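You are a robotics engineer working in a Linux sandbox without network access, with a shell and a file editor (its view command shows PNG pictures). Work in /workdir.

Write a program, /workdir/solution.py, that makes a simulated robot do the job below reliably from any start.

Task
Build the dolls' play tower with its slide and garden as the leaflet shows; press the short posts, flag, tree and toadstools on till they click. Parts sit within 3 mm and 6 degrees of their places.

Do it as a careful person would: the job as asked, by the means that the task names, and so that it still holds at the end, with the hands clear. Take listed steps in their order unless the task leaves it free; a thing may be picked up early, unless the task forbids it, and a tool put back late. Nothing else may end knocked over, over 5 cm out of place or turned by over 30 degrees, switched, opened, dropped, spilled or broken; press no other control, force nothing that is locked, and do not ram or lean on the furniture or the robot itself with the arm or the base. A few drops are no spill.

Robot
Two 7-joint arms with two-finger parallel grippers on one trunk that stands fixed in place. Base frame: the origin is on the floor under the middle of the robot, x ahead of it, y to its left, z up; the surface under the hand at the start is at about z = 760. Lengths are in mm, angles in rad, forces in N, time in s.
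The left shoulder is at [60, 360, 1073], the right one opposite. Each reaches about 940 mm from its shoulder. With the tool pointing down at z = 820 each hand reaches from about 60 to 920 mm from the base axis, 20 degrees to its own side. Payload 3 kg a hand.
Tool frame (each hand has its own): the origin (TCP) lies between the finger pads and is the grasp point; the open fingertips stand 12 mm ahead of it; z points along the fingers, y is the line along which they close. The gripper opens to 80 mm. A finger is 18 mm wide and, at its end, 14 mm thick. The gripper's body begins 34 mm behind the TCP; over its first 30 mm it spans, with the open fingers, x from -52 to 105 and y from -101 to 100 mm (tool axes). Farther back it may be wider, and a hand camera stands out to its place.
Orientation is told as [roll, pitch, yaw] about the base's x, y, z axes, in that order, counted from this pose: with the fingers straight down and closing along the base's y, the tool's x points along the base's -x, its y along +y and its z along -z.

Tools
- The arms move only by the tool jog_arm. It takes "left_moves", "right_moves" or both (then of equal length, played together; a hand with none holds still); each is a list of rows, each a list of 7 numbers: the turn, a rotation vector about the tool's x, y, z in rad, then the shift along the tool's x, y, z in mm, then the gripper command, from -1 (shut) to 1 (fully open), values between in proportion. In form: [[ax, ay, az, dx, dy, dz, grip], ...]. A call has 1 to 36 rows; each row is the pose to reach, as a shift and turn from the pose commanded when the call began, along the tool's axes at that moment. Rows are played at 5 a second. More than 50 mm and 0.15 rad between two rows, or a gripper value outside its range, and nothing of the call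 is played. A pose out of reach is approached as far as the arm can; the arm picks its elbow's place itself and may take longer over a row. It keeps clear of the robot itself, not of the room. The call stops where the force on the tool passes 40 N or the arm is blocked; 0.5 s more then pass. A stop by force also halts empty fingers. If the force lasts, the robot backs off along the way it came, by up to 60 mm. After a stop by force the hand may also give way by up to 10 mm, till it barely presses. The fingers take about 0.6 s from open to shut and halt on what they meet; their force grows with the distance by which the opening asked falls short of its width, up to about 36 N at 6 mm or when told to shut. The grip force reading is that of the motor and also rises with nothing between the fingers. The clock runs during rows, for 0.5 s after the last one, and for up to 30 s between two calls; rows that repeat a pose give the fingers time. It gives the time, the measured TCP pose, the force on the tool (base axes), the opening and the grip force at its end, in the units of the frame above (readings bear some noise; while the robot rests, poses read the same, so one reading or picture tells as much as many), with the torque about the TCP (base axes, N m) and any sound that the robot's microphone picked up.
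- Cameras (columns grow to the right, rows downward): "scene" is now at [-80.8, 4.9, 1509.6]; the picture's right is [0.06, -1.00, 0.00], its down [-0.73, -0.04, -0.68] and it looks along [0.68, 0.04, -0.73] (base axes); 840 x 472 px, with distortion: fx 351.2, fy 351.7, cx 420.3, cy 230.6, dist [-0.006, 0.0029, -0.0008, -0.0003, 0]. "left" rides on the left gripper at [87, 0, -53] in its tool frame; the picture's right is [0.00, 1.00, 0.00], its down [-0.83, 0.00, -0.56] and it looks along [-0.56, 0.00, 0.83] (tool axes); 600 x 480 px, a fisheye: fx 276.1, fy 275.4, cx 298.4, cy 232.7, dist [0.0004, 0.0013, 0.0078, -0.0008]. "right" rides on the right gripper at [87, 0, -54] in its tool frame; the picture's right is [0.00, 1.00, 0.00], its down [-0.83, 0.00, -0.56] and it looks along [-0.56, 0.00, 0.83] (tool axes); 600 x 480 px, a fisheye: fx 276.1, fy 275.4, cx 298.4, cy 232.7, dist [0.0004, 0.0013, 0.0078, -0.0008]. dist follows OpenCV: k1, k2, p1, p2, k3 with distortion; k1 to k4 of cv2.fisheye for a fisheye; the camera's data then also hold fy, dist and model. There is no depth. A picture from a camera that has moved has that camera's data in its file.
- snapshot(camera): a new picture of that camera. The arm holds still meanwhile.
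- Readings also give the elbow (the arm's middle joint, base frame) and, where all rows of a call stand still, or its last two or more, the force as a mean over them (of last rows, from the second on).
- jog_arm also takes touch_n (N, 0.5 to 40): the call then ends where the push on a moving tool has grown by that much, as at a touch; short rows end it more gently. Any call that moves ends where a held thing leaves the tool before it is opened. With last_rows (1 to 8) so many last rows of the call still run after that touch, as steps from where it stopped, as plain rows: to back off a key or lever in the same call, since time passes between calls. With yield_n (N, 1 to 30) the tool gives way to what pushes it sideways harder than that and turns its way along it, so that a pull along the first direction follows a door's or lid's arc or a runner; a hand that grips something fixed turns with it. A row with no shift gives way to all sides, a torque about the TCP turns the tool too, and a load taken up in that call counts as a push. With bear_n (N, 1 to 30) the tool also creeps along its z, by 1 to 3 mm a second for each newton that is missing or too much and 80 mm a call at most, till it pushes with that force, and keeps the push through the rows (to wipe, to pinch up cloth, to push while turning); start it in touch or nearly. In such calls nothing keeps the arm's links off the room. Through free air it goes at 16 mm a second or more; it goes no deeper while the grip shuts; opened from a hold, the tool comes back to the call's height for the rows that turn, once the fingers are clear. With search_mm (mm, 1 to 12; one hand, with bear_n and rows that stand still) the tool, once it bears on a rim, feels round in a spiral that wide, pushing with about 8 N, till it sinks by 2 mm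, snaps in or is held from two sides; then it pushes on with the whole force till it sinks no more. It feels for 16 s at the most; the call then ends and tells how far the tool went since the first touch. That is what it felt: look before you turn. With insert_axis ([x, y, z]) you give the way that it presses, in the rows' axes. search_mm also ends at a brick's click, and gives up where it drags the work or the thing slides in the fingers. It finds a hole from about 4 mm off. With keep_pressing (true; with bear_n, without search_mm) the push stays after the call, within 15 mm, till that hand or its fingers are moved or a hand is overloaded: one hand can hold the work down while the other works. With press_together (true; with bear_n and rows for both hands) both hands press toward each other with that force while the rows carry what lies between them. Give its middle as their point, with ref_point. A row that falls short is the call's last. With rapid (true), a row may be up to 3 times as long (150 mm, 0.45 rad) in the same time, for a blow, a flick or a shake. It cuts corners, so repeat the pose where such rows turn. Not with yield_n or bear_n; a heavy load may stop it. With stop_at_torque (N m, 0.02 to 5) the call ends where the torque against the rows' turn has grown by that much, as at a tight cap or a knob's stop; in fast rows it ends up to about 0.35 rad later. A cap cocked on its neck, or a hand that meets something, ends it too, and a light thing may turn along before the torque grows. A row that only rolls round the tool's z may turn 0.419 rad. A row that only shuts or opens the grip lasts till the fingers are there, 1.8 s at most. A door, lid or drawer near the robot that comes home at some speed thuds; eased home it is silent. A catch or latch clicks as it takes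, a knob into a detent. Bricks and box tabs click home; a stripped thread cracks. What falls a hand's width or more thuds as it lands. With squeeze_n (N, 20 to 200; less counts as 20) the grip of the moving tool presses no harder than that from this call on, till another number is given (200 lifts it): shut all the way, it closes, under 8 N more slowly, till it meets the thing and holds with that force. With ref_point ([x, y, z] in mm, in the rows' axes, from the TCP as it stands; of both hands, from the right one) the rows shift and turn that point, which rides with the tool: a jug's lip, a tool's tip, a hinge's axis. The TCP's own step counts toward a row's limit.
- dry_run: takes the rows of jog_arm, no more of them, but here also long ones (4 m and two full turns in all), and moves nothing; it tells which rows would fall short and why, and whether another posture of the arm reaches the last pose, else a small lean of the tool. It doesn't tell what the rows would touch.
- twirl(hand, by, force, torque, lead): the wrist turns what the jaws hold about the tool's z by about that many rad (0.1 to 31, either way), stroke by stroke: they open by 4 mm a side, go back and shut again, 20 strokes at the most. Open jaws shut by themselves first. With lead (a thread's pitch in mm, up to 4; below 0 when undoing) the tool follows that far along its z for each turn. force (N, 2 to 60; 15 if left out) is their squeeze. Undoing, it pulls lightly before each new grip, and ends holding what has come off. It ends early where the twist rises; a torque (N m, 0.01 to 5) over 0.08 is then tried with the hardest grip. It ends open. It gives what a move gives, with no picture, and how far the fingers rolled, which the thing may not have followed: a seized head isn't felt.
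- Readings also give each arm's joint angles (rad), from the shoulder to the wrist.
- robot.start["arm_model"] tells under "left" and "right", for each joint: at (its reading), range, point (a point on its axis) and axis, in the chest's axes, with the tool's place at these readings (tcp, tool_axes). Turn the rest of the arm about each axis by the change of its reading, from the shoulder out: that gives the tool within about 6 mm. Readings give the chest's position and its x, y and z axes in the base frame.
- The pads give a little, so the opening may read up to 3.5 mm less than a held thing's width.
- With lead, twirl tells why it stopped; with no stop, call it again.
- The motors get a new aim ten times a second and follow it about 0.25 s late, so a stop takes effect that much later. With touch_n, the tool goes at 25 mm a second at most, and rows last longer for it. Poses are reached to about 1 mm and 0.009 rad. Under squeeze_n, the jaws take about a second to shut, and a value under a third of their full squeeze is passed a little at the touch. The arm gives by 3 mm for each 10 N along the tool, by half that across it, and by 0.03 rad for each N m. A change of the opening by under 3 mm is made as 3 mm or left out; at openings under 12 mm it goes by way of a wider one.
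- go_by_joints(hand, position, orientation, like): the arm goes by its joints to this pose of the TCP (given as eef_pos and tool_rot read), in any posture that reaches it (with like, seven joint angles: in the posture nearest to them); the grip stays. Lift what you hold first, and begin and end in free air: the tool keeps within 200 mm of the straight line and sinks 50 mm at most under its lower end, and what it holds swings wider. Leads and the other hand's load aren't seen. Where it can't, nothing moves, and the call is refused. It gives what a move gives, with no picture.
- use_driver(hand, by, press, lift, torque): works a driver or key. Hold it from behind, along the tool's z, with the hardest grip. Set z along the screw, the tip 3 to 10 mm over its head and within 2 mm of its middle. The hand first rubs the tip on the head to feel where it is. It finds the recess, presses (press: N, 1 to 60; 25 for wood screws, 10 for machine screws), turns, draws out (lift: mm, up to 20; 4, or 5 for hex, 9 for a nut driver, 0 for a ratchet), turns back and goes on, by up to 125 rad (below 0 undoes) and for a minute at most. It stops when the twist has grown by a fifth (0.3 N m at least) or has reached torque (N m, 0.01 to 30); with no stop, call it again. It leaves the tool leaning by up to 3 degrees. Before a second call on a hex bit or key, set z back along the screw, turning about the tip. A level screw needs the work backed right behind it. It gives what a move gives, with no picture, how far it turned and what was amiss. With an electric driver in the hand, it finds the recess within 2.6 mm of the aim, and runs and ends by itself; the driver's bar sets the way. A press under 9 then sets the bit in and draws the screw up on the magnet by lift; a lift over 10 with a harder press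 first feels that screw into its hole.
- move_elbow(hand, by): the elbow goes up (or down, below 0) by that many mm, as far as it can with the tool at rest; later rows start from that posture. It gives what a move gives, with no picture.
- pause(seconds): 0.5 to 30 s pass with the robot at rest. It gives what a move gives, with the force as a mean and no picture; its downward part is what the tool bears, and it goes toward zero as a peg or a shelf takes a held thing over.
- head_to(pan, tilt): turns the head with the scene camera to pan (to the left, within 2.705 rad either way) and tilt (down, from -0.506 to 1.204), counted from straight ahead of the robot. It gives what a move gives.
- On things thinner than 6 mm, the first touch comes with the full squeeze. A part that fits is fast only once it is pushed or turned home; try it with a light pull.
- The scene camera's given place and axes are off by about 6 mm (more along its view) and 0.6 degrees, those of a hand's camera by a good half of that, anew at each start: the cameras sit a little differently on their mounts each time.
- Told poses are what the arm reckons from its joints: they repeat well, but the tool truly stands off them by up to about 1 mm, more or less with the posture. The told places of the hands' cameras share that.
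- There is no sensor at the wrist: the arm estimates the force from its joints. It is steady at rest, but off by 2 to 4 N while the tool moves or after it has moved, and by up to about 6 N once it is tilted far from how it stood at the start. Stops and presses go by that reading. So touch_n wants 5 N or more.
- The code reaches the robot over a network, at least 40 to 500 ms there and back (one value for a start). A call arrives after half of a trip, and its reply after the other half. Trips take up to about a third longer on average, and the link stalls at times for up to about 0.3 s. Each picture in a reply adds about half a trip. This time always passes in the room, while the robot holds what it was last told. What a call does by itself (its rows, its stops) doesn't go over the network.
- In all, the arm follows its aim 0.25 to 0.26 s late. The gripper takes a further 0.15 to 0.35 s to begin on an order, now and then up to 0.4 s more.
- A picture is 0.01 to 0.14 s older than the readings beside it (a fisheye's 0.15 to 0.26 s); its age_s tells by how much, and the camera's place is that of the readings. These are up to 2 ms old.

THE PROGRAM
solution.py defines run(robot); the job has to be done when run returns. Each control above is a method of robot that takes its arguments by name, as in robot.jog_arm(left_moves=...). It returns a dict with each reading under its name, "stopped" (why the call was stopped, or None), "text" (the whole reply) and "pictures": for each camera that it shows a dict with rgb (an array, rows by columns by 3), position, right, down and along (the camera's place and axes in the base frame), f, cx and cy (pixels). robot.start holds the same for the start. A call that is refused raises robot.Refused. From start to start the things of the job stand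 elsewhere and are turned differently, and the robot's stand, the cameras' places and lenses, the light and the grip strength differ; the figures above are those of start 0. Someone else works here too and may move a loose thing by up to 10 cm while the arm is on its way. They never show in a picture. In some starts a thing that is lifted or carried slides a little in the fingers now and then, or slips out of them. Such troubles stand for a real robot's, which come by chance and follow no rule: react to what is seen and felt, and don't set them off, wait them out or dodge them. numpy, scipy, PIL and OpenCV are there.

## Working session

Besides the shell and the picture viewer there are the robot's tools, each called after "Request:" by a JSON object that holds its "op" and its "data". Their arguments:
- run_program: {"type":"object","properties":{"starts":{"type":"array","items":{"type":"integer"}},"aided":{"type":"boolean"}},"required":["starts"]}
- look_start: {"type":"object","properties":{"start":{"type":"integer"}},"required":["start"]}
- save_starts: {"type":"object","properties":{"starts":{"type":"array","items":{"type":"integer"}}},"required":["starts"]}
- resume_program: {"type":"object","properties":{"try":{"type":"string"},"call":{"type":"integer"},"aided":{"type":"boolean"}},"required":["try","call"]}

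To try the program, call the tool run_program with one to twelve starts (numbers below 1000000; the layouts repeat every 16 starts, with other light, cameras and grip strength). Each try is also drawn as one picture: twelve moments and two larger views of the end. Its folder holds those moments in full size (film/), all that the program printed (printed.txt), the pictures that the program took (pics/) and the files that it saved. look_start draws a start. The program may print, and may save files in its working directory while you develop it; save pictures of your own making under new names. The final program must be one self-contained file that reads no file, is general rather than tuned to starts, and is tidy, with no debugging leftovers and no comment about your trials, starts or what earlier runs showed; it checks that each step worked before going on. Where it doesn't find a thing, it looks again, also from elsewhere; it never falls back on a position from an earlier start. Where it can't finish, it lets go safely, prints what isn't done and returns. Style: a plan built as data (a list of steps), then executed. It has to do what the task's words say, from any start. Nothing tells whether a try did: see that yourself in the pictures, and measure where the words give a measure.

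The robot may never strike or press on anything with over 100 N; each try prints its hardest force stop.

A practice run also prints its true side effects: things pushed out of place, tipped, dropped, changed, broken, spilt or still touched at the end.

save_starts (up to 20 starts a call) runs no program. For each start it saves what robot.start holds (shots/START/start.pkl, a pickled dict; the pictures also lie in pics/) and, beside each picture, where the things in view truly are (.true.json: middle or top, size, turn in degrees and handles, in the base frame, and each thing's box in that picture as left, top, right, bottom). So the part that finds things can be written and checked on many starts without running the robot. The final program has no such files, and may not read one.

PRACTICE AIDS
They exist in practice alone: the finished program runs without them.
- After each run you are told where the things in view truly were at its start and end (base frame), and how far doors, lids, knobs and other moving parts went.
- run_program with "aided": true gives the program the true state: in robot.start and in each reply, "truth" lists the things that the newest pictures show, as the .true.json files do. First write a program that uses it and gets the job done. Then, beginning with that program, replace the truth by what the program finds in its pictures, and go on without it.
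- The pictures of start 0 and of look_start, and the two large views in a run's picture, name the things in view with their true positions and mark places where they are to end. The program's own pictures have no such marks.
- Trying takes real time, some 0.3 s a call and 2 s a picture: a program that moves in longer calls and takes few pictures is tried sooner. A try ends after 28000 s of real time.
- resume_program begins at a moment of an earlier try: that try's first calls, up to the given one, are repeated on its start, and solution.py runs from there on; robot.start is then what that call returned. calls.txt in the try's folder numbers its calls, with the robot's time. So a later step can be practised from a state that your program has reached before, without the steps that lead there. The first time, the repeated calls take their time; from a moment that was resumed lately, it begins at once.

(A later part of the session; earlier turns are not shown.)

```bash
cd /workdir; cat src/e_table.py
```

```text
# ---------------------------------------------------------------------------
# What lies on the table, as far as the pictures have shown it
# ---------------------------------------------------------------------------

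# How far a thing may be expected from its pose: shifts along x, y, z and turns about them.
LYING = (6, 6, 1.0, 0.003, 0.003, 0.12)
SEATED = (1, 1, 4, 0.02, 0.02, 0.05)
ANYHOW = (6, 6, 6, 0.15, 0.15, 0.15)


@dataclass(eq=False)
class Thing:
    kind: Kind
    pose: np.ndarray
    doubt: float = 6.0        # how far off the pose may be
    step: Step = None         # the step that built it in
    clicked: bool = False
    lost: bool = False
    laid_out: bool = False    # whether a hand has laid it where it is
    searches: int = 0

    @property
    def middle(self):
        return apply(self.pose, self.kind.solid.middle)

    def outside(self, points):
        """How far the points lie beside the thing's outline on the table; below 0 within it."""
        return (np.abs(apply(inverse(self.pose), points)[..., :2]) - self.kind.solid.high[:2]).max(-1)


def varied(kind, pose, values):
    """The pose, shifted and turned about the kind's middle along the axes in which it is given."""
    middle = apply(pose, kind.solid.middle)
    return shift(*middle) @ nudge(values) @ shift(*-middle) @ pose


def offset_between(kind, pose, other):
    """The distance and the angle between two poses of a kind, leaving out the turns that do not change it."""
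    gap = float(np.linalg.norm(apply(pose, kind.solid.middle) - apply(other, kind.solid.middle)))
    if not kind.folds:
        return gap, lean(inverse(pose) @ other)
    return gap, min(angle_between(pose @ alike, other) for alike in kind.turns)


def aligned(kind, pose, like):
    """Of the poses in which the kind looks the same as at pose, the one that is turned most nearly as like is."""
    if kind.folds:
        return min((pose @ alike for alike in kind.turns), key=lambda option: angle_between(option, like))
    between = inverse(pose) @ like
    return pose @ turn(z=math.atan2(between[1, 0] - between[0, 1], between[0, 0] + between[1, 1]))


def rivals(kind, scored, most):
    """The best of the (score, pose) guesses that are turned unlike each other."""
    scored, chosen = sorted(scored, key=lambda guess: -guess[0]), []
    for score, pose in scored:
        if len(chosen) == most or chosen and score < 0.6 * scored[0][0]:
            break
        if all(offset_between(kind, pose, rival)[1] > 0.45 for rival in chosen):
            chosen.append(pose)
    return chosen


class Table:
    def __init__(self):
        self.height = 760.0
        self.plate = None
        self.trays, self.parts = [], []
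        self.clutter = np.zeros((0, 3), np.float32)
        self.bare_spots, self.holders = [], []

    @property
    def things(self):
        return self.parts + [self.plate] * (self.plate is not None)

    def level(self, pose):
        """The pose that lies flat on the table where the given one does."""
        return shift(*pose[:2, 3], self.height) @ turn(z=heading(pose))

    def floor(self, points):
        """The height of the table, tray or plate under the points."""
        heights = np.full(points.shape[:-1], self.height)
        for tray in self.trays:
            heights[tray.outside(points) < 0] = self.height + TRAY_FLOOR
        if self.plate:
            heights[self.plate.outside(points) < 0] = self.height + PLATE_TOP
        return heights

    def beyond_work(self, points):
        """How far the points lie beside or behind the trays and the plate, where other people's things stand."""
        bases = self.trays + [self.plate] * (self.plate is not None)
        if not bases:
            return np.full(points.shape[:-1], 200.0)
        gaps = np.min([base.outside(points) for base in bases], axis=0)
        front = min(apply(base.pose, base.kind.solid.corners)[:, 0].min() for base in bases)
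        return np.minimum(gaps, points[..., 0] - front)

    def map_clutter(self, views):
        """Keeps the points near the work that stand on the table and through which no view shows a bare surface."""
        grid = level_grid(8.0)[:, :, None] + np.outer(self.height + np.arange(16, 270, 8.0), UP)
        beyond = self.beyond_work(grid[:, :, 0])
        nearby = (beyond > 8) & (beyond < 140)
        points = grid[nearby]
        hidden, bare = np.zeros(points.shape[:2]), np.zeros(points.shape[:2], bool)
        for view in views:
            pixels = view.pixels(apply(inverse(view.pose), points))
            shown = sample(view.open_part, pixels) > 0.9
            surface = np.maximum.reduce([view.likely(colour) for colour in ("white", "sand", "lawn")])
            clear = sample(cv2.blur(surface, (7, 7)), pixels) > 0.85
            bare |= shown & clear
            hidden += shown & ~clear
        filled = np.zeros(grid.shape[:3], bool)
        filled[nearby] = ~bare & (hidden >= 3)
        lumps = ndimage.label(ndimage.binary_dilation(filled), np.ones((3, 3, 3)))[0]
        self.clutter = grid[filled & np.isin(lumps, lumps[:, :, :3])].astype(np.float32)

    def map_bare_spots(self, views):
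        """Keeps places in front of the work where the table is bare all round."""
        grid = level_grid(8.0) + UP * self.height
        votes, voters = 0, 0.5
        for view in views:
            pixels = view.pixels(apply(inverse(view.pose), grid))
            shown = sample(view.open_part, pixels) > 0.9
            votes, voters = votes + shown * sample(view.likely("white"), pixels), voters + shown
        bare = ndimage.binary_erosion(votes / voters > 0.6, np.ones((17, 17)), border_value=1)
        spots = grid[::7, ::7][bare[::7, ::7]]
        self.bare_spots = spots[(self.beyond_work(spots) < 0) & (np.abs(spots[:, 1]) < 330)]

    def obstacles(self, without=(), ahead=()):
        """Points all over the things that the hand and its load must keep clear of, once the steps ahead are done."""
        clouds = [apply(thing.pose, thing.kind.solid.surface) for thing in self.parts if thing not in without]
        clouds += [apply(self.seat(step), step.kind.solid.surface) for step in ahead]
        if self.plate:
            clouds.append(apply(self.plate.pose, PLATE.solid.surface[PLATE.solid.surface[:, 2] > PLATE_TOP + 1]))
        clouds += [apply(tray.pose, TRAY_RIM.surface) for tray in self.trays]
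        return np.vstack(clouds + [[0, 0, 0]]).astype(np.float32)

    def blockers(self, view, kind, pose, without=None):
        """The hand and the things that may hide a part of the kind at this pose, in the camera's frame."""
        to_camera = inverse(view.pose)
        target = apply(to_camera @ pose, kind.solid.middle)
        found = [(view.hand, to_camera @ view.tool)]
        for thing in self.parts:
            middle, radius = apply(to_camera, thing.middle), thing.kind.solid.radius
            along = np.clip(middle @ unit(target), 0, np.linalg.norm(target))
            if thing is not without and np.linalg.norm(middle - along * unit(target)) < radius + kind.solid.radius:
                found.append((thing.kind.solid, to_camera @ thing.pose))
        return found

    def sights(self, views, kind, pose, without=None):
        """What there is to fit of a kind at about this pose."""
        looks = kind.looks + [(PLATE_HOLES, "dark")] * (kind is PLATE)
        return [(view, shape, colour, blockers) for view in views
                for blockers in [self.blockers(view, kind, pose, without)] for shape, colour in looks]

    def fitted(self, views, kind, pose, sigmas=LYING, reaches=(6, 3, 2), without=None):
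        """The pose near the given one that the views show, and how well they do."""
        sights = self.sights(views, kind, pose, without)
        to_cameras = [inverse(sight[0].pose) for sight in sights]

        def poses_at(values):
            moved = varied(kind, pose, values)
            return [to_camera @ moved for to_camera in to_cameras]

        result = fit(sights, poses_at, sigmas, reaches)
        return varied(kind, pose, result.values), result

    def overlaps(self, kind, pose, without=None):
        """Whether a kind at this pose would be in the same place as a known thing."""
        points = apply(pose, kind.solid.surface[::5])
        middle = apply(pose, kind.solid.middle)
        for thing in self.trays if kind is TRAY else self.parts:
            apart = np.linalg.norm(thing.middle - middle)
            if thing is without or thing.lost or apart > thing.kind.solid.radius + kind.solid.radius:
                continue
            if apart < 10 or (thing.kind.solid.gap(apply(inverse(thing.pose), points)) < -1).mean() > 0.03:
                return True
        return False

    def search(self, views, kind, allowed=None, rest=None, without=None):
        """Yields the poses at which the views show the kind at rest, best guess first; allowed picks the places to try."""
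        if kind in (TRAY, PLATE):
            found = flat_guesses(views, kind, self.height)
        else:
            found = guesses(views, kind, shift(z=kind.raised) if rest is None else rest, self.floor, allowed)
        found.sort(key=lambda guess: -guess[0])
        for _ in range(10):
            if not found or found[0][0] < 0.15:
                return
            place = apply(found[0][1], kind.solid.middle)
            here = [np.linalg.norm(apply(pose, kind.solid.middle) - place) < 0.6 * kind.solid.radius for _, pose in found]
            fits = [self.fitted(views, kind, pose, reaches=(8, 5, 3, 2), without=without)
                    for pose in rivals(kind, list(compress(found, here)), 4)]
            found = [guess for guess, near in zip(found, here) if not near]
            pose, result = max(fits, key=lambda pair: pair[1].score)
            shows = result.share > 0.3 if kind is TRAY else result.good and result.filled > 0.7
            if shows and result.matched > 25 and not self.overlaps(kind, pose, without):
                yield pose, result

    def free_depths(self, view, thing):
        """How far off a lost thing would show in each direction of a view: up to other parts, but not before like ones."""
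        depths = np.full(view.coarse_rays.shape[:2], 2000, np.float32)
        for part in self.parts:
            if not part.lost:
                reached = view.depths(part.kind.solid, part.pose)
                depths = np.minimum(depths, np.where(np.isfinite(reached) & (part.kind.colour == thing.kind.colour), 0, reached))
        return view.enlarged(cv2.erode(depths, np.ones((2, 2))))

    def clues(self, views, thing, place):
        """Lists the spots round a place where the views show the colour of a lost part, the likeliest first."""
        radius = thing.kind.looks[0][0].radius
        step = float(np.clip(radius / 8, 4, 8))
        cells = level_grid(step)
        allowed = around(place, 240)(cells) & (self.beyond_work(cells) < 110)
        grid = cells[:, :, None] + np.outer(self.height + np.arange(4, 240, step), UP)
        points, votes, voters = grid[allowed], 0, 0
        for view in views:
            local = apply(inverse(view.pose), points)
            pixels = view.pixels(local)
            shown = sample(view.open_part, pixels) * (np.linalg.norm(local, axis=-1) < sample(self.free_depths(view, thing), pixels))
            votes, voters = votes + shown * sample(cv2.dilate(view.likely(thing.kind.colour), None), pixels), voters + shown
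        filled = np.zeros(grid.shape[:3], np.float32)
        filled[allowed] = (votes > 1.5) * (votes > 0.7 * voters) * votes * (points[..., 2] > self.floor(points) + 1)
        density = ndimage.gaussian_filter(filled, radius / 3 / step) - ndimage.gaussian_filter(filled, radius / step)
        density /= 1 + np.linalg.norm((grid - thing.middle)[..., :2], axis=-1) / 300
        spots, evidence, weights = [], grid[filled > 0], filled[filled > 0]
        while len(spots) < 3 and density.max() > 0.01:
            spot = grid[np.unravel_index(density.argmax(), density.shape)]
            density[np.linalg.norm(grid - spot, axis=-1) < radius + 15] = 0
            for _ in range(3):
                spot = np.average(evidence, axis=0, weights=weights * (np.linalg.norm(evidence - spot, axis=1) < 1.2 * radius) + 1e-9)
            spots.append(spot)
        return spots

    def locate(self, views, thing, spot):
        """Seeks a lost part at a spot, however it may be turned. Tells whether it was found."""
        kind, found, masked = thing.kind, [], [copy(view) for view in views]
        for view in masked:
            view.open_part = view.open_part * (self.free_depths(view, thing) > np.linalg.norm(spot - view.pose[:3, 3]))
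        for pose in rivals(kind, guesses_at(masked, kind, spot), 10):
            for reaches in ((12, 8, 5), (5, 3, 2)):
                pose, result = self.fitted(views, kind, pose, ANYHOW, reaches, thing)
            found.append((result.score, pose, result))
            rest, middle = kind.toppled(pose), apply(pose, kind.solid.middle)
            floor, base = self.floor(middle[None])[0], middle[2] - apply(rest, kind.solid.middle)[2]
            pose, result = self.fitted(views, kind, shift(*middle[:2], floor if base < floor + 4 else base) @ rest, without=thing)
            found.append((result.score * (1.3 if lean(pose) < 0.05 else 1.2), pose, result))
        trace("locate", kind.name, spot.round(), *[f"| {s:.0f} {p[:3, 3].round()} {lean(p) / DEG:.0f} {r.share:.2f} {r.filled:.2f}" for s, p, r in sorted(found, key=lambda o: -o[0])[:3]])
        _, pose, result = max(found, key=lambda option: option[0])
        return result.good and self.accept(thing, pose, result)

    def accept(self, thing, pose, result):
        """Takes the pose for a lost thing if enough of it shows and it is room for it there. Tells whether that is so."""
        points = apply(pose, thing.kind.solid.corners)
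        if result.matched < 60 or points[:, 2].min() < self.height - 4 or thing is not self.plate and self.overlaps(thing.kind, pose, thing):
            return False
        self.update(thing, pose, 3.0)
        return True

    def update(self, thing, pose, doubt):
        thing.doubt, thing.lost, thing.searches = doubt, False, 0
        if thing is self.plate:
            self.move_plate(pose)
        else:
            thing.pose = aligned(thing.kind, pose, thing.pose)

    def follow(self, view, thing):
        """Brings a thing's pose up to date from a view. Tells whether it is not where it was."""
        kind, sight = thing.kind, view.pose[:3, 3] - thing.middle
        doubt = 2 + sight @ sight / (60 * max(sight[2], 1))
        if doubt > 14:
            return False
        pose, result = self.fitted([view], kind, thing.pose, reaches=(10, 5, 3, 2), without=thing)
        if result.sought < 50:
            return False
        if not result.sure and result.filled < 0.75:
            rest = shift(*-thing.pose[:2, 3], -self.floor(thing.middle[None])[0]) @ thing.pose
            for other, better in islice(self.search([view], kind, around(thing.middle, 130), rest, thing), 1):
                if better.sure and better.share > result.share + 0.15:
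                    trace("elsewhere", kind.name, (other - thing.pose)[:3, 3], round(result.share, 2), round(result.filled, 2), round(better.share, 2))
                    if result.filled < 0.45 and kind is not RAILING:
                        self.update(thing, other, doubt)
                    thing.lost = True
                    return True
        if not result.good:
            trace("unsure", kind.name, round(result.share, 2), round(result.filled, 2), round(result.sought), round(doubt))
            thing.lost = result.filled < 0.45 and result.sought > 80 and doubt < 10
            return thing.lost
        gap, angle = offset_between(kind, thing.pose, pose)
        moved = gap > doubt + thing.doubt or (angle > 0.2 and result.sure)
        if moved:
            trace("moved", kind.name, (pose - thing.pose)[:3, 3], round(angle, 2), round(result.share, 2), round(doubt))
        if moved or doubt < 1.2 * thing.doubt:
            self.update(thing, pose, doubt)
        return moved

    def review(self, view, things):
        """Follows those of the things that are loose, and raises Changed if one of them has been moved."""
        moved = [thing.kind.name for thing in things if not (thing.step or thing.lost) and self.follow(view, thing)]
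        if moved:
            raise Changed(f"not where it was: {', '.join(moved)}")

    def seat(self, step):
        return self.plate.pose @ step.seat

    def sits(self, part, step):
        seat = self.seat(step)
        x, y, z = part.middle - apply(seat, part.kind.solid.middle)
        return (part.kind is step.kind and not part.lost and math.hypot(x, y) < 3.5 and -6 < z < 2.5
                and offset_between(part.kind, part.pose, seat)[1] < 0.1)

    def depth(self, part):
        """How deep the part stands in one of its seats."""
        offsets = [(step, (part.pose - self.seat(step))[:3, 3]) for step in PLAN if step.kind is part.kind]
        return max([step.travel - z for step, (x, y, z) in offsets if math.hypot(x, y) < 6 and z > -6] + [0.0])

    def free_spots(self, part):
        """Lists (cost, place) on the bare table where the part could be put, best first."""
        others = np.array([other.middle[:2] for other in self.parts if other is not part])
        found = [((max(170 - np.linalg.norm(others - spot[:2], axis=1).min(), 0) / 30) ** 2
                  + (np.linalg.norm(spot - self.plate.middle) / 300) ** 2, spot) for spot in self.bare_spots]
        return sorted(found, key=lambda pair: pair[0])

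    def stands(self, part):
        """Lists (cost, pose, depth) where the part could be set aside upright, on the table or in a holder."""
        kind = part.kind
        if kind.stands:
            yaws = np.arange(0, 2 * math.pi / kind.folds, math.pi / 2) if kind.folds else [0]
            return [(cost, shift(*spot) @ turn(z=yaw), 0.0) for cost, spot in self.free_spots(part) for yaw in yaws][:20]
        return [(4.0, pose, HOLDER_DEPTH) for held, pose in self.holders
                if held is kind and all(other is part or distance(other.pose, pose) > 20 for other in self.parts)]

    def move_plate(self, pose):
        """Takes a new pose of the plate, with what is built on it."""
        pose = self.level(pose)
        for part in self.parts:
            if part.step:
                part.pose = pose @ inverse(self.plate.pose) @ part.pose
        self.plate.pose = pose


def around(place, radius):
    return lambda points: np.linalg.norm(points[..., :2] - place[:2], axis=-1) < radius
```

```bash
cd /workdir; cat src/f_planner.py
```

```text
# ---------------------------------------------------------------------------
# Choosing grips and ways
# ---------------------------------------------------------------------------

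# The least gap that each of the hand's boxes keeps from other things.
BOX_GAPS = np.array([1.5, 2, 2, 3, 4, 4, 5, 5, 6, 8], np.float32)
# By how much those gaps may be cut where there is no other way.
SQUEEZE = 1.3
FOREARM_RADIUS = 70.0
GREATEST_LEAN = 74 * DEG
TILTS = [0] + [sign * tilt for tilt in [*range(8, 57, 8), *range(60, 73, 4), 80, 90, *range(100, 175, 8)] for sign in (1, -1)] + [180]
# How far back along its fingers the hand stops to look before it takes a part and after it has let go.
STAND_OFF = shift(z=-45)
# How far a part rises plumb once it is free of what held it.
LIFT = 14.0
# By how much a part may lean more or less than planned when it is let go.
TOPPLE_MARGIN = 7 * DEG


def box_gaps(boxes, points):
    """The distance from each box, mirrored in y, to the nearest of the points."""
    points = points[(points[:, 2] < 45) & (np.abs(points[:, :2]) < 145).all(1)]
    x, y, z = points[:, 0], np.abs(points[:, 1]), points[:, 2]
    squares = sum(np.maximum(np.maximum(boxes[:, 0, k, None] - along, along - boxes[:, 1, k, None]), 0) ** 2
                  for k, along in enumerate((x, y, z)))
    return np.sqrt(squares.min(1, initial=900))


def in_frame(pose, points):
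    return (points - pose[:3, 3].astype(np.float32)) @ pose[:3, :3].astype(np.float32)


@cache
def swept_boxes(opening):
    """The hand's boxes with all the room that they pass through on the way in along the fingers."""
    boxes = hand_boxes(opening).copy()
    boxes[:, 0, 2] = -400
    return boxes


@cache
def hand_corners(opening):
    corners = np.array([box(*corners.T) for corners in hand_boxes(opening)])
    return np.concatenate([corners, corners * [1, -1, 1]], axis=1)


@dataclass(eq=False)
class Grip:
    pinch: Pinch
    frame: np.ndarray         # at the pinch, with y from pad to pad, in the part's frame
    tool: np.ndarray          # in the part's frame
    opening: float
    cost: float


@cache
def grips(kind):
    """The ways in which the hand fits round a kind of part, simplest first."""
    found = []
    for pinch in kind.pinches:
        for yaw in pinch.yaws:
            for tilt in [tilt for tilt in TILTS if pinch.tilts[0] <= abs(tilt) <= pinch.tilts[1]]:
                for rank, back in enumerate(pinch.backs):
                    frame = shift(*pinch.point) @ turn(z=yaw * DEG)
                    tool = frame @ turn(y=tilt * DEG) @ FINGERS_DOWN @ shift(-pinch.corner * np.sign(tilt), 0, -back)
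                    cost = pinch.cost + 0.6 * rank + min((tilt / 25) ** 2, 2 + abs(tilt) / 20)
                    grip = Grip(pinch, frame, tool, max(pinch.width + 11, 15.0), cost)
                    points = in_frame(tool, kind.solid.surface.astype(np.float32))
                    if (box_gaps(swept_boxes(grip.opening), points).min() > 1
                            and box_gaps(hand_boxes(pinch.width + 1)[1:], points).min() > 0.5):
                        found.append(grip)
    return sorted(found, key=lambda grip: grip.cost)


def presses(kind):
    """The ways in which the fingertips can stand just over a kind of part to press on it."""
    height, opening = kind.head
    pinch = Pinch((0, 0, height), opening)
    frames = [shift(z=height + 5) @ turn(z=yaw) for yaw in (0, math.pi)]
    return [Grip(pinch, frame, frame @ turn(y=tilt * DEG) @ FINGERS_DOWN @ shift(z=-12), opening, (tilt / 8) ** 2)
            for frame in frames for tilt in TILTS[:7]]


@dataclass
class Reach:
    """One hand's way to hold a part where it lies, or where it is to lie."""
    arm: Arm
    grip: Grip
    part: np.ndarray
    tool: np.ndarray
    cost: float


@dataclass
class Move:
    """A part's way from where it lies to its seat, or to where it is set aside."""
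    part: Thing
    take: Reach
    put: Reach
    cost: float
    travel: float             # how deep the part goes into what takes it
    step: Step = None


class Planner:
    """Judges poses and ways of the hands among the things on the table, leaving out those that are handled."""

    def __init__(self, table, *handled, ahead=()):
        self.table = table
        self.points = table.obstacles(handled, ahead)
        self.crops, self.known = {}, {}

    def near(self, pose):
        """The obstacles and the clutter that a hand at about this pose could touch."""
        cell = tuple((pose[:3, 3] / 20).round())
        if cell not in self.crops:
            middle = np.array(cell) * 20
            self.crops[cell] = [points[(np.linalg.norm(points[:, :2] - middle[:2], axis=1) < 300) & (points[:, 2] > middle[2] - 90)]
                                for points in (self.points, self.table.clutter)]
        return self.crops[cell]

    def room(self, arm, pose, opening, swept=False):
        """By how much the hand and forearm stay clear of the kit and the surface, and of the clutter."""
        boxes = swept_boxes(opening) if swept else hand_boxes(opening)
        corners = apply(pose, hand_corners(opening))
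        above = (corners[..., 2] - self.table.floor(corners)).min(1) - BOX_GAPS
        if above.min() < -SQUEEZE:
            return float(above.min()), 0.0
        forearm = arm.forearm(pose).astype(np.float32)
        rooms = []
        for points in self.near(pose):
            high = points[points[:, 2] > forearm[:, 2].min() - FOREARM_RADIUS - 25]
            to_forearm = np.linalg.norm(high[:, None] - forearm, axis=2).min(initial=forearm[:, 2].min() - self.table.height - 30)
            rooms.append(min((box_gaps(boxes, in_frame(pose, points)) - BOX_GAPS).min(), to_forearm - FOREARM_RADIUS))
        return float(min(rooms[0], above[2:].min(), above[:2].min() if above[:2].min() < 0 else math.inf)), float(rooms[1])

    def overhang(self, pose, opening):
        """How far the hand stands out low over the part of the table where other things are."""
        corners = apply(pose, hand_corners(opening)).reshape(-1, 3)
        lowness = np.clip((self.table.height + 270 - corners[:, 2]) / 120, 0, 1)
        return float(max((self.table.beyond_work(corners) * lowness).max(), 0))

    def strain(self, arm, pose, opening, lift, bound):
        """How awkward a pose is from which the hand rises straight by lift; infinite if that is over bound."""
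        raised = shift(z=lift) @ pose
        if not all(map(arm.reaches, (pose, raised, pose @ STAND_OFF))):
            return math.inf
        spin = arm.spin(pose)
        cost = ((max(abs(arm.stretch(raised) - 490) - 160, 0) / 40) ** 2 + 0.05 * abs(spin)
                + 3 * max(1 - min(spin - SPIN_RANGE[0], SPIN_RANGE[1] - spin) / 0.4, 0) ** 2
                + (max(self.overhang(pose, opening) - 20, 0) / 45) ** 2 + (max(-pose[2, 0] - 0.55, 0) / 0.07) ** 2
                + sum(3.0 for bad in arm.failures if distance(pose, bad) < 15 and angle_between(pose, bad) < 0.2))
        for at in (pose, raised):
            if cost >= bound:
                return math.inf
            room, to_clutter = self.room(arm, at, opening, swept=True)
            if room < -SQUEEZE:
                return math.inf
            cost += 0.5 * (max(7 - room, 0) / 4) ** 2 + 12 * max(-room, 0) + (max(12 - to_clutter, 0) / 4) ** 2
        return cost if cost < bound else math.inf

    def reach(self, arm, grip, kind, pose, lift, bound=math.inf, taking=False):
        """The least awkward way to hold a part at a pose with this grip, or None."""
        key = arm, grip, pose.tobytes(), lift
        best, tried = self.known.get(key, (None, 0.0))
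        if not best and tried < bound:
            tried, cant = bound, grip.pinch.cant * DEG * taking
            if not kind.folds and lean(pose) > 0.1:
                pose = pose @ turn(z=math.atan2(pose[2, 1], pose[2, 0]))
            for askew in (0, cant, -cant) if cant else (0,):
                for alike in [alike for alike in kind.turns if (pose @ alike @ grip.tool)[2, 2] < -math.cos(GREATEST_LEAN)]:
                    tool, extra = pose @ alike @ grip.tool @ turn(x=askew), 3.0 * (askew != 0)
                    cost = extra + self.strain(arm, tool, grip.opening, lift, (best.cost if best else bound) - extra)
                    if cost < math.inf:
                        best = Reach(arm, grip, pose @ alike, tool, cost)
            self.known[key] = best, tried
        return best if best and best.cost < bound else None

    def transfer(self, arms, part, target, travel, bound):
        """The best move under a bound of cost that brings a part to a pose in one grip, or None."""
        best, lift = None, self.table.depth(part) + LIFT
        for grip in grips(part.kind):
            for arm in arms:
                take = self.reach(arm, grip, part.kind, part.pose, lift, bound - grip.cost, taking=True)
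                put = take and self.reach(arm, grip, part.kind, target, travel + LIFT, bound - grip.cost - take.cost)
                if put:
                    best = Move(part, take, put, grip.cost + take.cost + put.cost, travel)
                    bound = best.cost
        return best

    def lay_outs(self, arms, part):
        """Yields moves that lay a part on the bare table, first those after which it rests most nearly upright."""
        kind, options = part.kind, {}
        for grip in grips(kind):
            for arm in arms:
                take = self.reach(arm, grip, kind, part.pose, self.table.depth(part) + LIFT, taking=True)
                for tilt in np.arange(-32, 66, 4) * DEG if take else []:
                    attitude = turn(y=-tilt) @ FINGERS_DOWN @ inverse(grip.tool)
                    options.setdefault(tuple(attitude[2, :3].round(2)), []).append((take, attitude))
        ranked = []
        for alike in options.values():
            leans = [lean(kind.toppled(turn(y=off) @ alike[0][1])) for off in (-TOPPLE_MARGIN, TOPPLE_MARGIN)]
            fall = abs(lean(alike[0][1]) - max(leans))
            ranked += [(take.cost + take.grip.cost + 12 * max(leans) + 6 * fall, take, attitude) for take, attitude in alike]
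        for merit, take, attitude in sorted(ranked, key=lambda option: option[0]):
            arm, grip, moves = take.arm, take.grip, []
            for cost, spot in self.table.free_spots(part)[:4]:
                for yaw in np.arange(8) * math.pi / 4:
                    pose = shift(*spot) @ turn(z=yaw) @ kind.grounded(attitude)
                    strain = self.strain(arm, pose @ grip.tool, grip.opening, LIFT, 12)
                    if strain < math.inf:
                        moves.append(Move(part, take, Reach(arm, grip, pose, pose @ grip.tool, strain), merit + cost + strain, 0.0))
            yield from sorted(moves, key=lambda move: move.cost)[:4]

    def grab(self, arms, part):
        """A way to get any portion of a part between the pads, so that it is drawn into line as they shut, or None."""
        points = apply(part.pose, part.kind.solid.surface).astype(np.float32)
        low, high, centre = points.min(0), points.max(0), points.mean(0)
        step, options = max(part.kind.solid.radius / 5, 7), []
        for yaw, tilt in product(np.arange(0, 360, 15) * DEG, np.array([-26, 0, 18, 32, 44]) * DEG):
            attitude = turn(z=yaw) @ turn(y=-tilt) @ FINGERS_DOWN
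            height = max(low[2] + 2, high[2] - 36) - apply(attitude, hand_corners(0)[0])[:, 2].min()
            for x, y in product(*(np.arange(low[k] - 28, high[k] + 29, step) for k in (0, 1))):
                tool = shift(x, y, height) @ attitude
                local = in_frame(tool, points)
                across = local[(np.abs(local[:, 0]) < 9) & (np.abs(local[:, 2] - 2.5) < 9.5)]
                for opening in (30.0, 55.0, FULL_OPENING):
                    between = across[np.abs(across[:, 1]) < opening / 2]
                    if len(between) > 15 and np.ptp(between[:, 0]) > 10 and box_gaps(swept_boxes(opening), local).min() > 2.5:
                        middle = between.mean(0)
                        cost = (np.ptp(between[:, 1]) / 8 + abs(middle[0]) / 2 + abs(middle[1]) / 6 + max(middle[2] - 4, 0) / 2
                                + np.linalg.norm(apply(tool, middle) - centre) / 15)
                        options.append((cost, tool, opening))
                        break
        best, bound = None, 40.0
        for (cost, tool, opening), arm in product(sorted(options, key=lambda option: option[0]), arms):
            strain = self.strain(arm, tool, opening, LIFT, bound - cost) if cost < bound else math.inf
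            if strain < math.inf:
                held = inverse(part.pose) @ tool
                best, bound = Reach(arm, Grip(None, held, held, opening, cost), part.pose, tool, strain), cost + strain
        return best

    @cached_property
    def tree(self):
        return cKDTree(np.vstack([self.points, self.table.clutter]))

    def least_room(self, arm, poses, opening, load):
        """The least room along the poses for the hand and for its load, given as points in the tool's frame."""
        least = math.inf
        for pose in poses:
            least = min(least, *self.room(arm, pose, opening))
            if load is not None:
                points = apply(pose, load)
                least = min(least, self.tree.query(points, distance_upper_bound=30)[0].min() - 2,
                            (points[:, 2] - self.table.floor(points)).min())
        return least

    def way_up(self, arm, pose, height, opening, load=None):
        """Waypoints from a pose up to a height, plumb or back along the fingers."""
        rise = max(height - pose[2, 3], 0)
        ways = []
        for direction in (UP, -pose[:3, 2])[::1 if load is not None else -1]:
            poses = [shift(*direction * part / direction[2]) @ pose for part in np.linspace(0, rise, int(rise / 12) + 2)]
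            way = [within for within in poses if arm.reaches(within)][-1:] + [arm.drawn_in(poses[-1])]
            room = self.least_room(arm, arm.through([pose] + way, 12)[1:], opening, load)
            ways.append((room, way))
            if room > 3:
                break
        return max(ways, key=lambda pair: pair[0])[1]

    def route(self, arm, goal, opening, load=None):
        """Waypoints up from where the hand is, across and down to the goal."""
        lowest = max(arm.pose[2, 3], goal[2, 3])
        for height in np.arange(lowest, max(lowest + 1, self.table.height + 480), 20):
            up, down = (self.way_up(arm, end, height, opening, load) for end in (arm.pose, goal))
            across = arm.through([up[-1], down[-1]], 25)
            overhangs = [self.overhang(pose, opening) for pose in across]
            if (max(overhangs) < max(overhangs[0], overhangs[-1], 25) + 10 and all(map(arm.reaches, across[1:]))
                    and all(self.least_room(arm, [pose], opening, load) > 16 for pose in across)):
                return up + down[::-1] + [goal]
        raise Trouble("there is no free way for the hand")
```

```bash
cd /workdir; cat src/g_survey.py src/i_builder.py
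```

```text
# ---------------------------------------------------------------------------
# Moving about and looking
# ---------------------------------------------------------------------------

# Views round a place: the spin and tilt of the hand (degrees) and the camera's distance.
CALIBRATION_VIEWS = [(0, 0, 260), (75, 25, 215), (0, -18, 290), (-85, 5, 250), (-170, 32, 200), (-170, 0, 250)]
SEARCH_VIEWS = [(75, 0, 210), (0, 5, 210), (-85, 0, 210), (-170, 10, 210)]
LOOKOUTS = [(540, 330), (620, 110), (760, 330), (420, 200)]
# The pictures tell the table's height no better than this; within it, the told height holds.
HEIGHT_DOUBT = 3.5
# How far the tool may truly stand from its told pose.
POSTURE_SLACK = (0.6, 0.6, 0.6, 0.0015, 0.0015, 0.0015)


class Surveyor:
    """Moves the hands freely and keeps the table's state up to date."""

    def __init__(self, robot):
        self.arms = [Arm(robot, "left"), Arm(robot, "right")]
        self.table = Table()
        self.hold = None

    def upright(self, arm, x, y, height):
        """The pose with the fingers down at a height above the table, as nearly as the arm reaches."""
        return arm.drawn_in(arm.posed(np.array([x, y, self.table.height + height]), -UP, 0.0))

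    def travel(self, arm, goal):
        """Takes a hand, with what it holds, to a pose in free air."""
        hold = self.hold
        if hold and hold.arm is arm:
            arm.move(Planner(self.table, hold.part).route(arm, goal, hold.width, hold.load), 30)
        else:
            arm.move(Planner(self.table).route(arm, goal, arm.opening), 38)

    def look(self, arm):
        view = arm.look()
        if self.hold:
            self.hold.part.pose = self.hold.pose
        return view

    def glance(self, arm, pose):
        """A view from a pose, or from as near to it as the hand gets."""
        planner = Planner(self.table)
        for _ in range(12):
            if min(planner.room(arm, pose, FULL_OPENING)) > 20 + 40 * bool(self.hold):
                break
            pose = arm.drawn_in(shift(z=20) @ pose)
        with suppress(Trouble):
            self.travel(arm, pose)
        return self.look(arm)

    def look_round(self, arm, place, outlooks):
        self.call_up(arm)
        return [self.glance(arm, arm.outlook(place, away, spin * DEG, tilt * DEG)) for spin, tilt, away in outlooks]

    def park(self, arm):
        rest = self.upright(arm, 380, arm.side * 520, 340)
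        if distance(arm.pose, rest) > 20:
            self.travel(arm, rest)

    def call_up(self, arm):
        """Gets the other hand out of the way."""
        for other in self.arms:
            if other is not arm:
                self.park(other)

    def nearest_arm(self, place):
        return self.hold.arm if self.hold else min(self.arms, key=lambda arm: np.linalg.norm(arm.shoulder - place))

    def find_bases(self):
        """Finds the plate and the trays; gives the views that were taken."""
        table, views = self.table, []
        for x, y in LOOKOUTS:
            for arm in sorted(self.arms, key=lambda arm: -abs(arm.pose[1, 3])):
                if abs(y) < 250:
                    self.call_up(arm)
                views.append(self.glance(arm, self.upright(arm, x, arm.side * y, 330)))
            table.plate = next((Thing(PLATE, pose) for pose, _ in table.search(views, PLATE)), None)
            table.trays = []
            for pose, _ in table.search(views, TRAY):
                table.trays.append(Thing(TRAY, pose))
            if table.plate and len(table.trays) >= 2:
                break
        if not table.plate:
            raise Trouble("the plate is not to be seen")
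        return views

    def calibrate(self, arm, views):
        """Finds how the camera really sits on the hand, from the finger pads and the plate in these views."""
        table = self.table
        for leeway, reaches in ((3.0, (20, 12, 6, 3)), (0.02, (4, 3, 2))):
            plate, mount = table.level(table.plate.pose), arm.mount
            sights = table.sights(views, PLATE, plate)
            pads = [(view, pad, "dark", []) for view in views for pad in OPEN_PADS]

            def poses_at(values):
                camera, moved = arm.camera @ mount @ nudge(values[:6]), varied(PLATE, plate, values[6:12])
                slack = dict(zip(views, values[12:].reshape(-1, 6)))
                seen = {view: inverse(view.tool @ nudge(slack[view]) @ camera) @ moved for view in views}
                return [seen[sight[0]] for sight in sights] + [inverse(camera)] * len(pads)

            sigmas = (3, 3, 4, 0.007, 0.007, 0.007) + (8, 8, leeway, 0.001, 0.001, 0.05) + POSTURE_SLACK * len(views)
            result = fit(sights + pads, poses_at, sigmas, reaches)
            if result.share < 0.65:
                raise Trouble("the views of the plate do not agree")
            arm.mount = mount @ nudge(result.values[:6])
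            table.plate.pose = varied(PLATE, plate, result.values[6:12])
            if abs(result.values[8]) > HEIGHT_DOUBT:
                table.height = table.plate.pose[2, 3]
        trace(arm.name, arm.mount[:3, 3], rotation_vector(arm.mount) / DEG, round(result.share, 2), table.plate.pose[:3, 3])

    def view_tray(self, arm, tray):
        x, y = tray.middle[:2]
        return [self.glance(arm, self.upright(arm, x + ahead, y + arm.side * outward, height))
                for ahead, outward, height in ((-100, -30, 220), (-30, 110, 290), (120, 90, 290), (90, -40, 220))]

    def take_stock(self, views, allowed):
        """Adds the parts of the kit that are still missing, where the views show them."""
        for kind, count in KIT:
            missing = count - sum(part.kind is kind for part in self.table.parts)
            for pose, _ in islice(self.table.search(views, kind, allowed), missing):
                self.table.parts.append(Thing(kind, pose))

    def survey(self):
        """Finds the plate, the trays, the parts and what stands round them."""
        table = self.table
        views, tray_views = self.find_bases(), {}
        for arm in self.arms:
            views += self.look_round(arm, table.plate.middle, CALIBRATION_VIEWS)
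            self.calibrate(arm, views[-len(CALIBRATION_VIEWS):])
            for tray in table.trays:
                if tray.middle[1] * arm.side > 0:
                    tray_views[tray] = self.view_tray(arm, tray)
        for tray, seen in tray_views.items():
            tray.pose = table.level(table.fitted(seen, TRAY, table.level(tray.pose), reaches=(10, 5, 3))[0])
            self.take_stock(seen, lambda points: tray.outside(points) < 5)
            views += seen
        table.map_clutter(views)
        table.map_bare_spots(views)
        table.holders = [(part.kind, part.pose) for part in table.parts if not part.kind.stands]
        for kind, count in KIT:
            missing = count - sum(part.kind is kind for part in table.parts)
            table.parts += [Thing(kind, shift(*table.plate.middle[:2], 0), lost=True) for _ in range(missing)]

    def prepare(self):
        """Surveys the table, afresh if the views do not agree."""
        for attempts_left in (2, 1, 0):
            try:
                return self.survey()
            except Trouble as trouble:
                if not attempts_left:
                    raise
                print(f"survey: {trouble}")
                self.table = Table()

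    def search_at(self, place):
        return self.look_round(self.nearest_arm(place), place, SEARCH_VIEWS)

    def seek(self, thing, place, tried):
        """Looks for a lost thing round a place, and more closely where there is a sign of it. Gives the views if it is found."""
        table = self.table
        views = self.search_at(place)
        pose, result = table.fitted(views, thing.kind, thing.pose, without=thing)
        if result.sure and table.accept(thing, pose, result):
            trace("still there", thing.kind.name)
            return views
        if thing is table.plate:
            return any(table.accept(thing, *found) for found in table.search(views, PLATE)) and views
        for spot in table.clues(views, thing, place):
            if all(np.linalg.norm(spot - other) > 15 for other in tried):
                tried.append(spot)
                close = views if np.linalg.norm((spot - place)[:2]) < 45 else self.search_at(spot)
                if table.locate(close, thing, spot):
                    return close
        return None

    def find(self, thing):
        """Looks for a lost thing round its last place, then over the rest of the work."""
        table, tried = self.table, []
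        sides = [table.plate.middle + offset for offset in ([-220, 170, 0], [-220, -170, 0], [130, 0, 0])]
        places = [base.middle for base in table.trays + [table.plate]] + sides
        thing.searches += 1
        for x, y, _ in [thing.middle] + sorted(places, key=lambda place: np.linalg.norm(place - thing.middle)):
            views = self.seek(thing, np.array([x, y, table.height + 20]), tried)
            if views:
                with suppress(Changed):
                    table.review(views[1], self.others(thing))
                return

    def others(self, *without):
        """The things on the table, but for these and what is held."""
        return [thing for thing in self.table.things if thing not in without and not (self.hold and thing is self.hold.part)]


# ---------------------------------------------------------------------------
# Carrying out the plan
# ---------------------------------------------------------------------------

DETOUR_COST = 3.5
AWKWARD_COST, WORST_COST = 35.0, 60.0
ATTEMPTS = 16
FINAL_VIEWS = [(0, -10, 260), (75, 0, 260), (-85, 0, 260), (-170, 5, 260)]


class Stuck(Exception):
    """The job cannot go on."""


class Builder(Handler):
    """Chooses the moves for each step and sees them through."""

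    def loose(self, kind=None):
        return [part for part in self.table.parts if not (part.step or part.lost) and kind in (None, part.kind)]

    def open_steps(self):
        return [step for step in PLAN if not any(part.step is step for part in self.table.parts)]

    def set_aside(self, part, bound, away_from=None):
        """The best move that stands a part where it can be taken to its seat later, or None."""
        table, best, steps = self.table, None, self.open_steps()
        step = next(step for step in steps if step.kind is part.kind)
        now, later = Planner(table, part), Planner(table, part, ahead=steps[:steps.index(step)])
        for cost, stand, depth in table.stands(part):
            if distance(stand, part.pose) < 15 or (away_from is not None and distance(stand, away_from) < 140):
                continue
            move = now.transfer(self.arms, part, stand, depth, bound - cost)
            onward = move and later.transfer(self.arms, Thing(part.kind, stand), table.seat(step), step.travel,
                                             bound - cost - move.cost)
            if onward:
                best = move
                best.cost = bound = cost + move.cost + onward.cost
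        return best

    def forward(self, part, step, bound):
        """The best move that brings a part to its seat, or else to a stand on the way there, or None."""
        move = Planner(self.table, part).transfer(self.arms, part, self.table.seat(step), step.travel, bound)
        if move:
            move.step, bound = step, move.cost
        return bound > DETOUR_COST and self.set_aside(part, bound - DETOUR_COST) or move

    def make_way(self, part, step, bound):
        """The best move that sets aside another part which is in the way of this one, or None."""
        best, seat = None, self.table.seat(step)
        for other in self.loose():
            if other is not part and min(distance(other.pose, part.pose), distance(other.pose, seat)) < 140:
                freed = Planner(self.table, part, other).transfer(self.arms, part, seat, step.travel, bound)
                move = freed and self.set_aside(other, bound - freed.cost, part.pose)
                if move:
                    best = move
                    best.cost = bound = move.cost + freed.cost
        return best

    def lay_out(self, part, step):
        """The move that lays a part in the open, righted as far as may be and so that it can be taken on, or None."""
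        planner = Planner(self.table, part)
        moves = list(islice(planner.lay_outs(self.arms, part), 8))
        for move in moves:
            rest = shift(*apply(move.put.part, part.kind.solid.middle)[:2], self.table.height) @ part.kind.toppled(move.put.part)
            if self.forward(Thing(part.kind, rest), step, AWKWARD_COST):
                return move
        if moves:
            return moves[0]
        take = planner.grab(self.arms, part)
        return take and Move(part, take, None, take.cost, 0.0)

    def next_move(self, step):
        """The move that does the step, or one that leads up to it."""
        best, bound, parts = None, WORST_COST, self.loose(step.kind)
        for plan, extra in ((self.forward, 0), (self.make_way, DETOUR_COST)):
            for part in parts:
                move = bound > extra and plan(part, step, bound - extra)
                if move:
                    best, bound = move, move.cost + (0 if move.step else DETOUR_COST)
        for part in parts:
            if bound > AWKWARD_COST and (not best or lean(part.pose) > 0.1 and not part.laid_out):
                best = self.lay_out(part, step) or best
        if not best:
            for part in parts:
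                part.lost = True
            raise Trouble("no hand can bring the part to its place")
        return best

    def onward_move(self, step):
        """The move that brings the held part to its seat or else aside, in the grip that it has now, or None."""
        table, hold = self.table, self.hold
        part, best, bound = hold.part, None, WORST_COST
        goals = [(DETOUR_COST + 6 + cost, stand, depth, None) for cost, stand, depth in table.stands(part) if hold.setbacks < 4]
        if part.kind is step.kind and hold.setbacks < 3:
            goals.insert(0, (0.0, table.seat(step), step.travel, step))
        planner, grip = Planner(table, part), replace(hold.grip, tool=inverse(hold.inside))
        for cost, goal, travel, its_step in goals:
            put = planner.reach(hold.arm, grip, part.kind, goal, travel + LIFT, bound - cost)
            if put:
                bound = cost + put.cost
                best = Move(part, None, put, bound, travel, its_step)
        return best

    def find_lost(self, kind):
        """Looks once for each thing that has gone missing, and again for those that are needed now."""
        for thing in self.table.things[::-1]:
            needed = thing.kind is PLATE or (thing.kind is kind and not self.loose(kind))
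            while thing.lost and (thing.kind is PLATE or not self.hold) and thing.searches < (2 if needed else 1):
                self.find(thing)
        if self.table.plate.lost or not (self.hold or self.loose(kind)):
            raise Stuck(f"the {PLATE.name if self.table.plate.lost else kind.name} is not to be found")

    def advance(self, step):
        """Does the next thing that the step needs."""
        self.find_lost(step.kind)
        seated = [part for part in self.loose(step.kind) if self.table.sits(part, step)]
        if self.hold:
            move = self.onward_move(step)
            trace("=>", move and move.step and move.step.name, move and round(move.cost, 1))
            self.place(move) if move else self.lay_down()
        elif not seated:
            move = self.next_move(step)
            trace("==", move.part.kind.name, move.step and move.step.name, move.take.arm.name, round(math.acos(-move.take.tool[2, 2]) / DEG), move.put and round(math.acos(-move.put.tool[2, 2]) / DEG), move.put and move.take.grip.pinch.point, round(move.cost, 1))
            self.pick(move.part, move.take)
            self.lift()
            self.place(move) if move.put else self.lay_down()
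        else:
            part = seated[0]
            for _ in range(2):
                if step.clicks and not part.clicked:
                    self.press_home(part, step)
            part.step, part.pose = step, aligned(part.kind, self.table.seat(step), part.pose)
        self.aim = None

    def carry_out(self, step):
        for _ in range(ATTEMPTS):
            if step not in self.open_steps():
                return
            try:
                self.advance(step)
            except Trouble as trouble:
                print(f"{step.name}: {trouble}")
                trace("TROUBLE", trouble)
                with suppress(Trouble):
                    self.recover(trouble)
        if step in self.open_steps():
            raise Stuck(f"{step.name} did not work")

    def inspect(self):
        """Looks at the tower from all round and opens again the steps whose parts are out of place."""
        table = self.table
        middle = table.plate.middle + 70 * UP
        arm = self.nearest_arm(middle)
        with suppress(Changed):
            for part in self.misplaced(self.look_round(arm, middle, FINAL_VIEWS), [(part, part.step) for part in table.parts]):
                if part.kind is not SANDPIT and all(step.host is not part.kind for step in PLAN):
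                    with suppress(Trouble):
                        self.check_seat(part, part.step, arm, self.look_round(arm, part.middle, CLOSE_VIEWS[:2]))

    def finish(self):
        """Lets go of what is held and takes the hands clear."""
        with suppress(Trouble):
            if self.hold:
                self.lay_down()
        for arm in sorted(self.arms, key=lambda arm: -abs(arm.pose[1, 3])):
            with suppress(Trouble):
                self.park(arm)


def run(robot):
    builder = Builder(robot)
    try:
        builder.prepare()
        for _ in range(2):
            for step in PLAN:
                builder.carry_out(step)
            builder.inspect()
            if not builder.open_steps():
                break
    except (Trouble, Stuck) as trouble:
        print(f"Stopped: {trouble}")
    builder.finish()
    undone = [step.name for step in builder.open_steps()]
    print(f"Not done: {', '.join(undone)}" if undone else "The play tower is built.")
```

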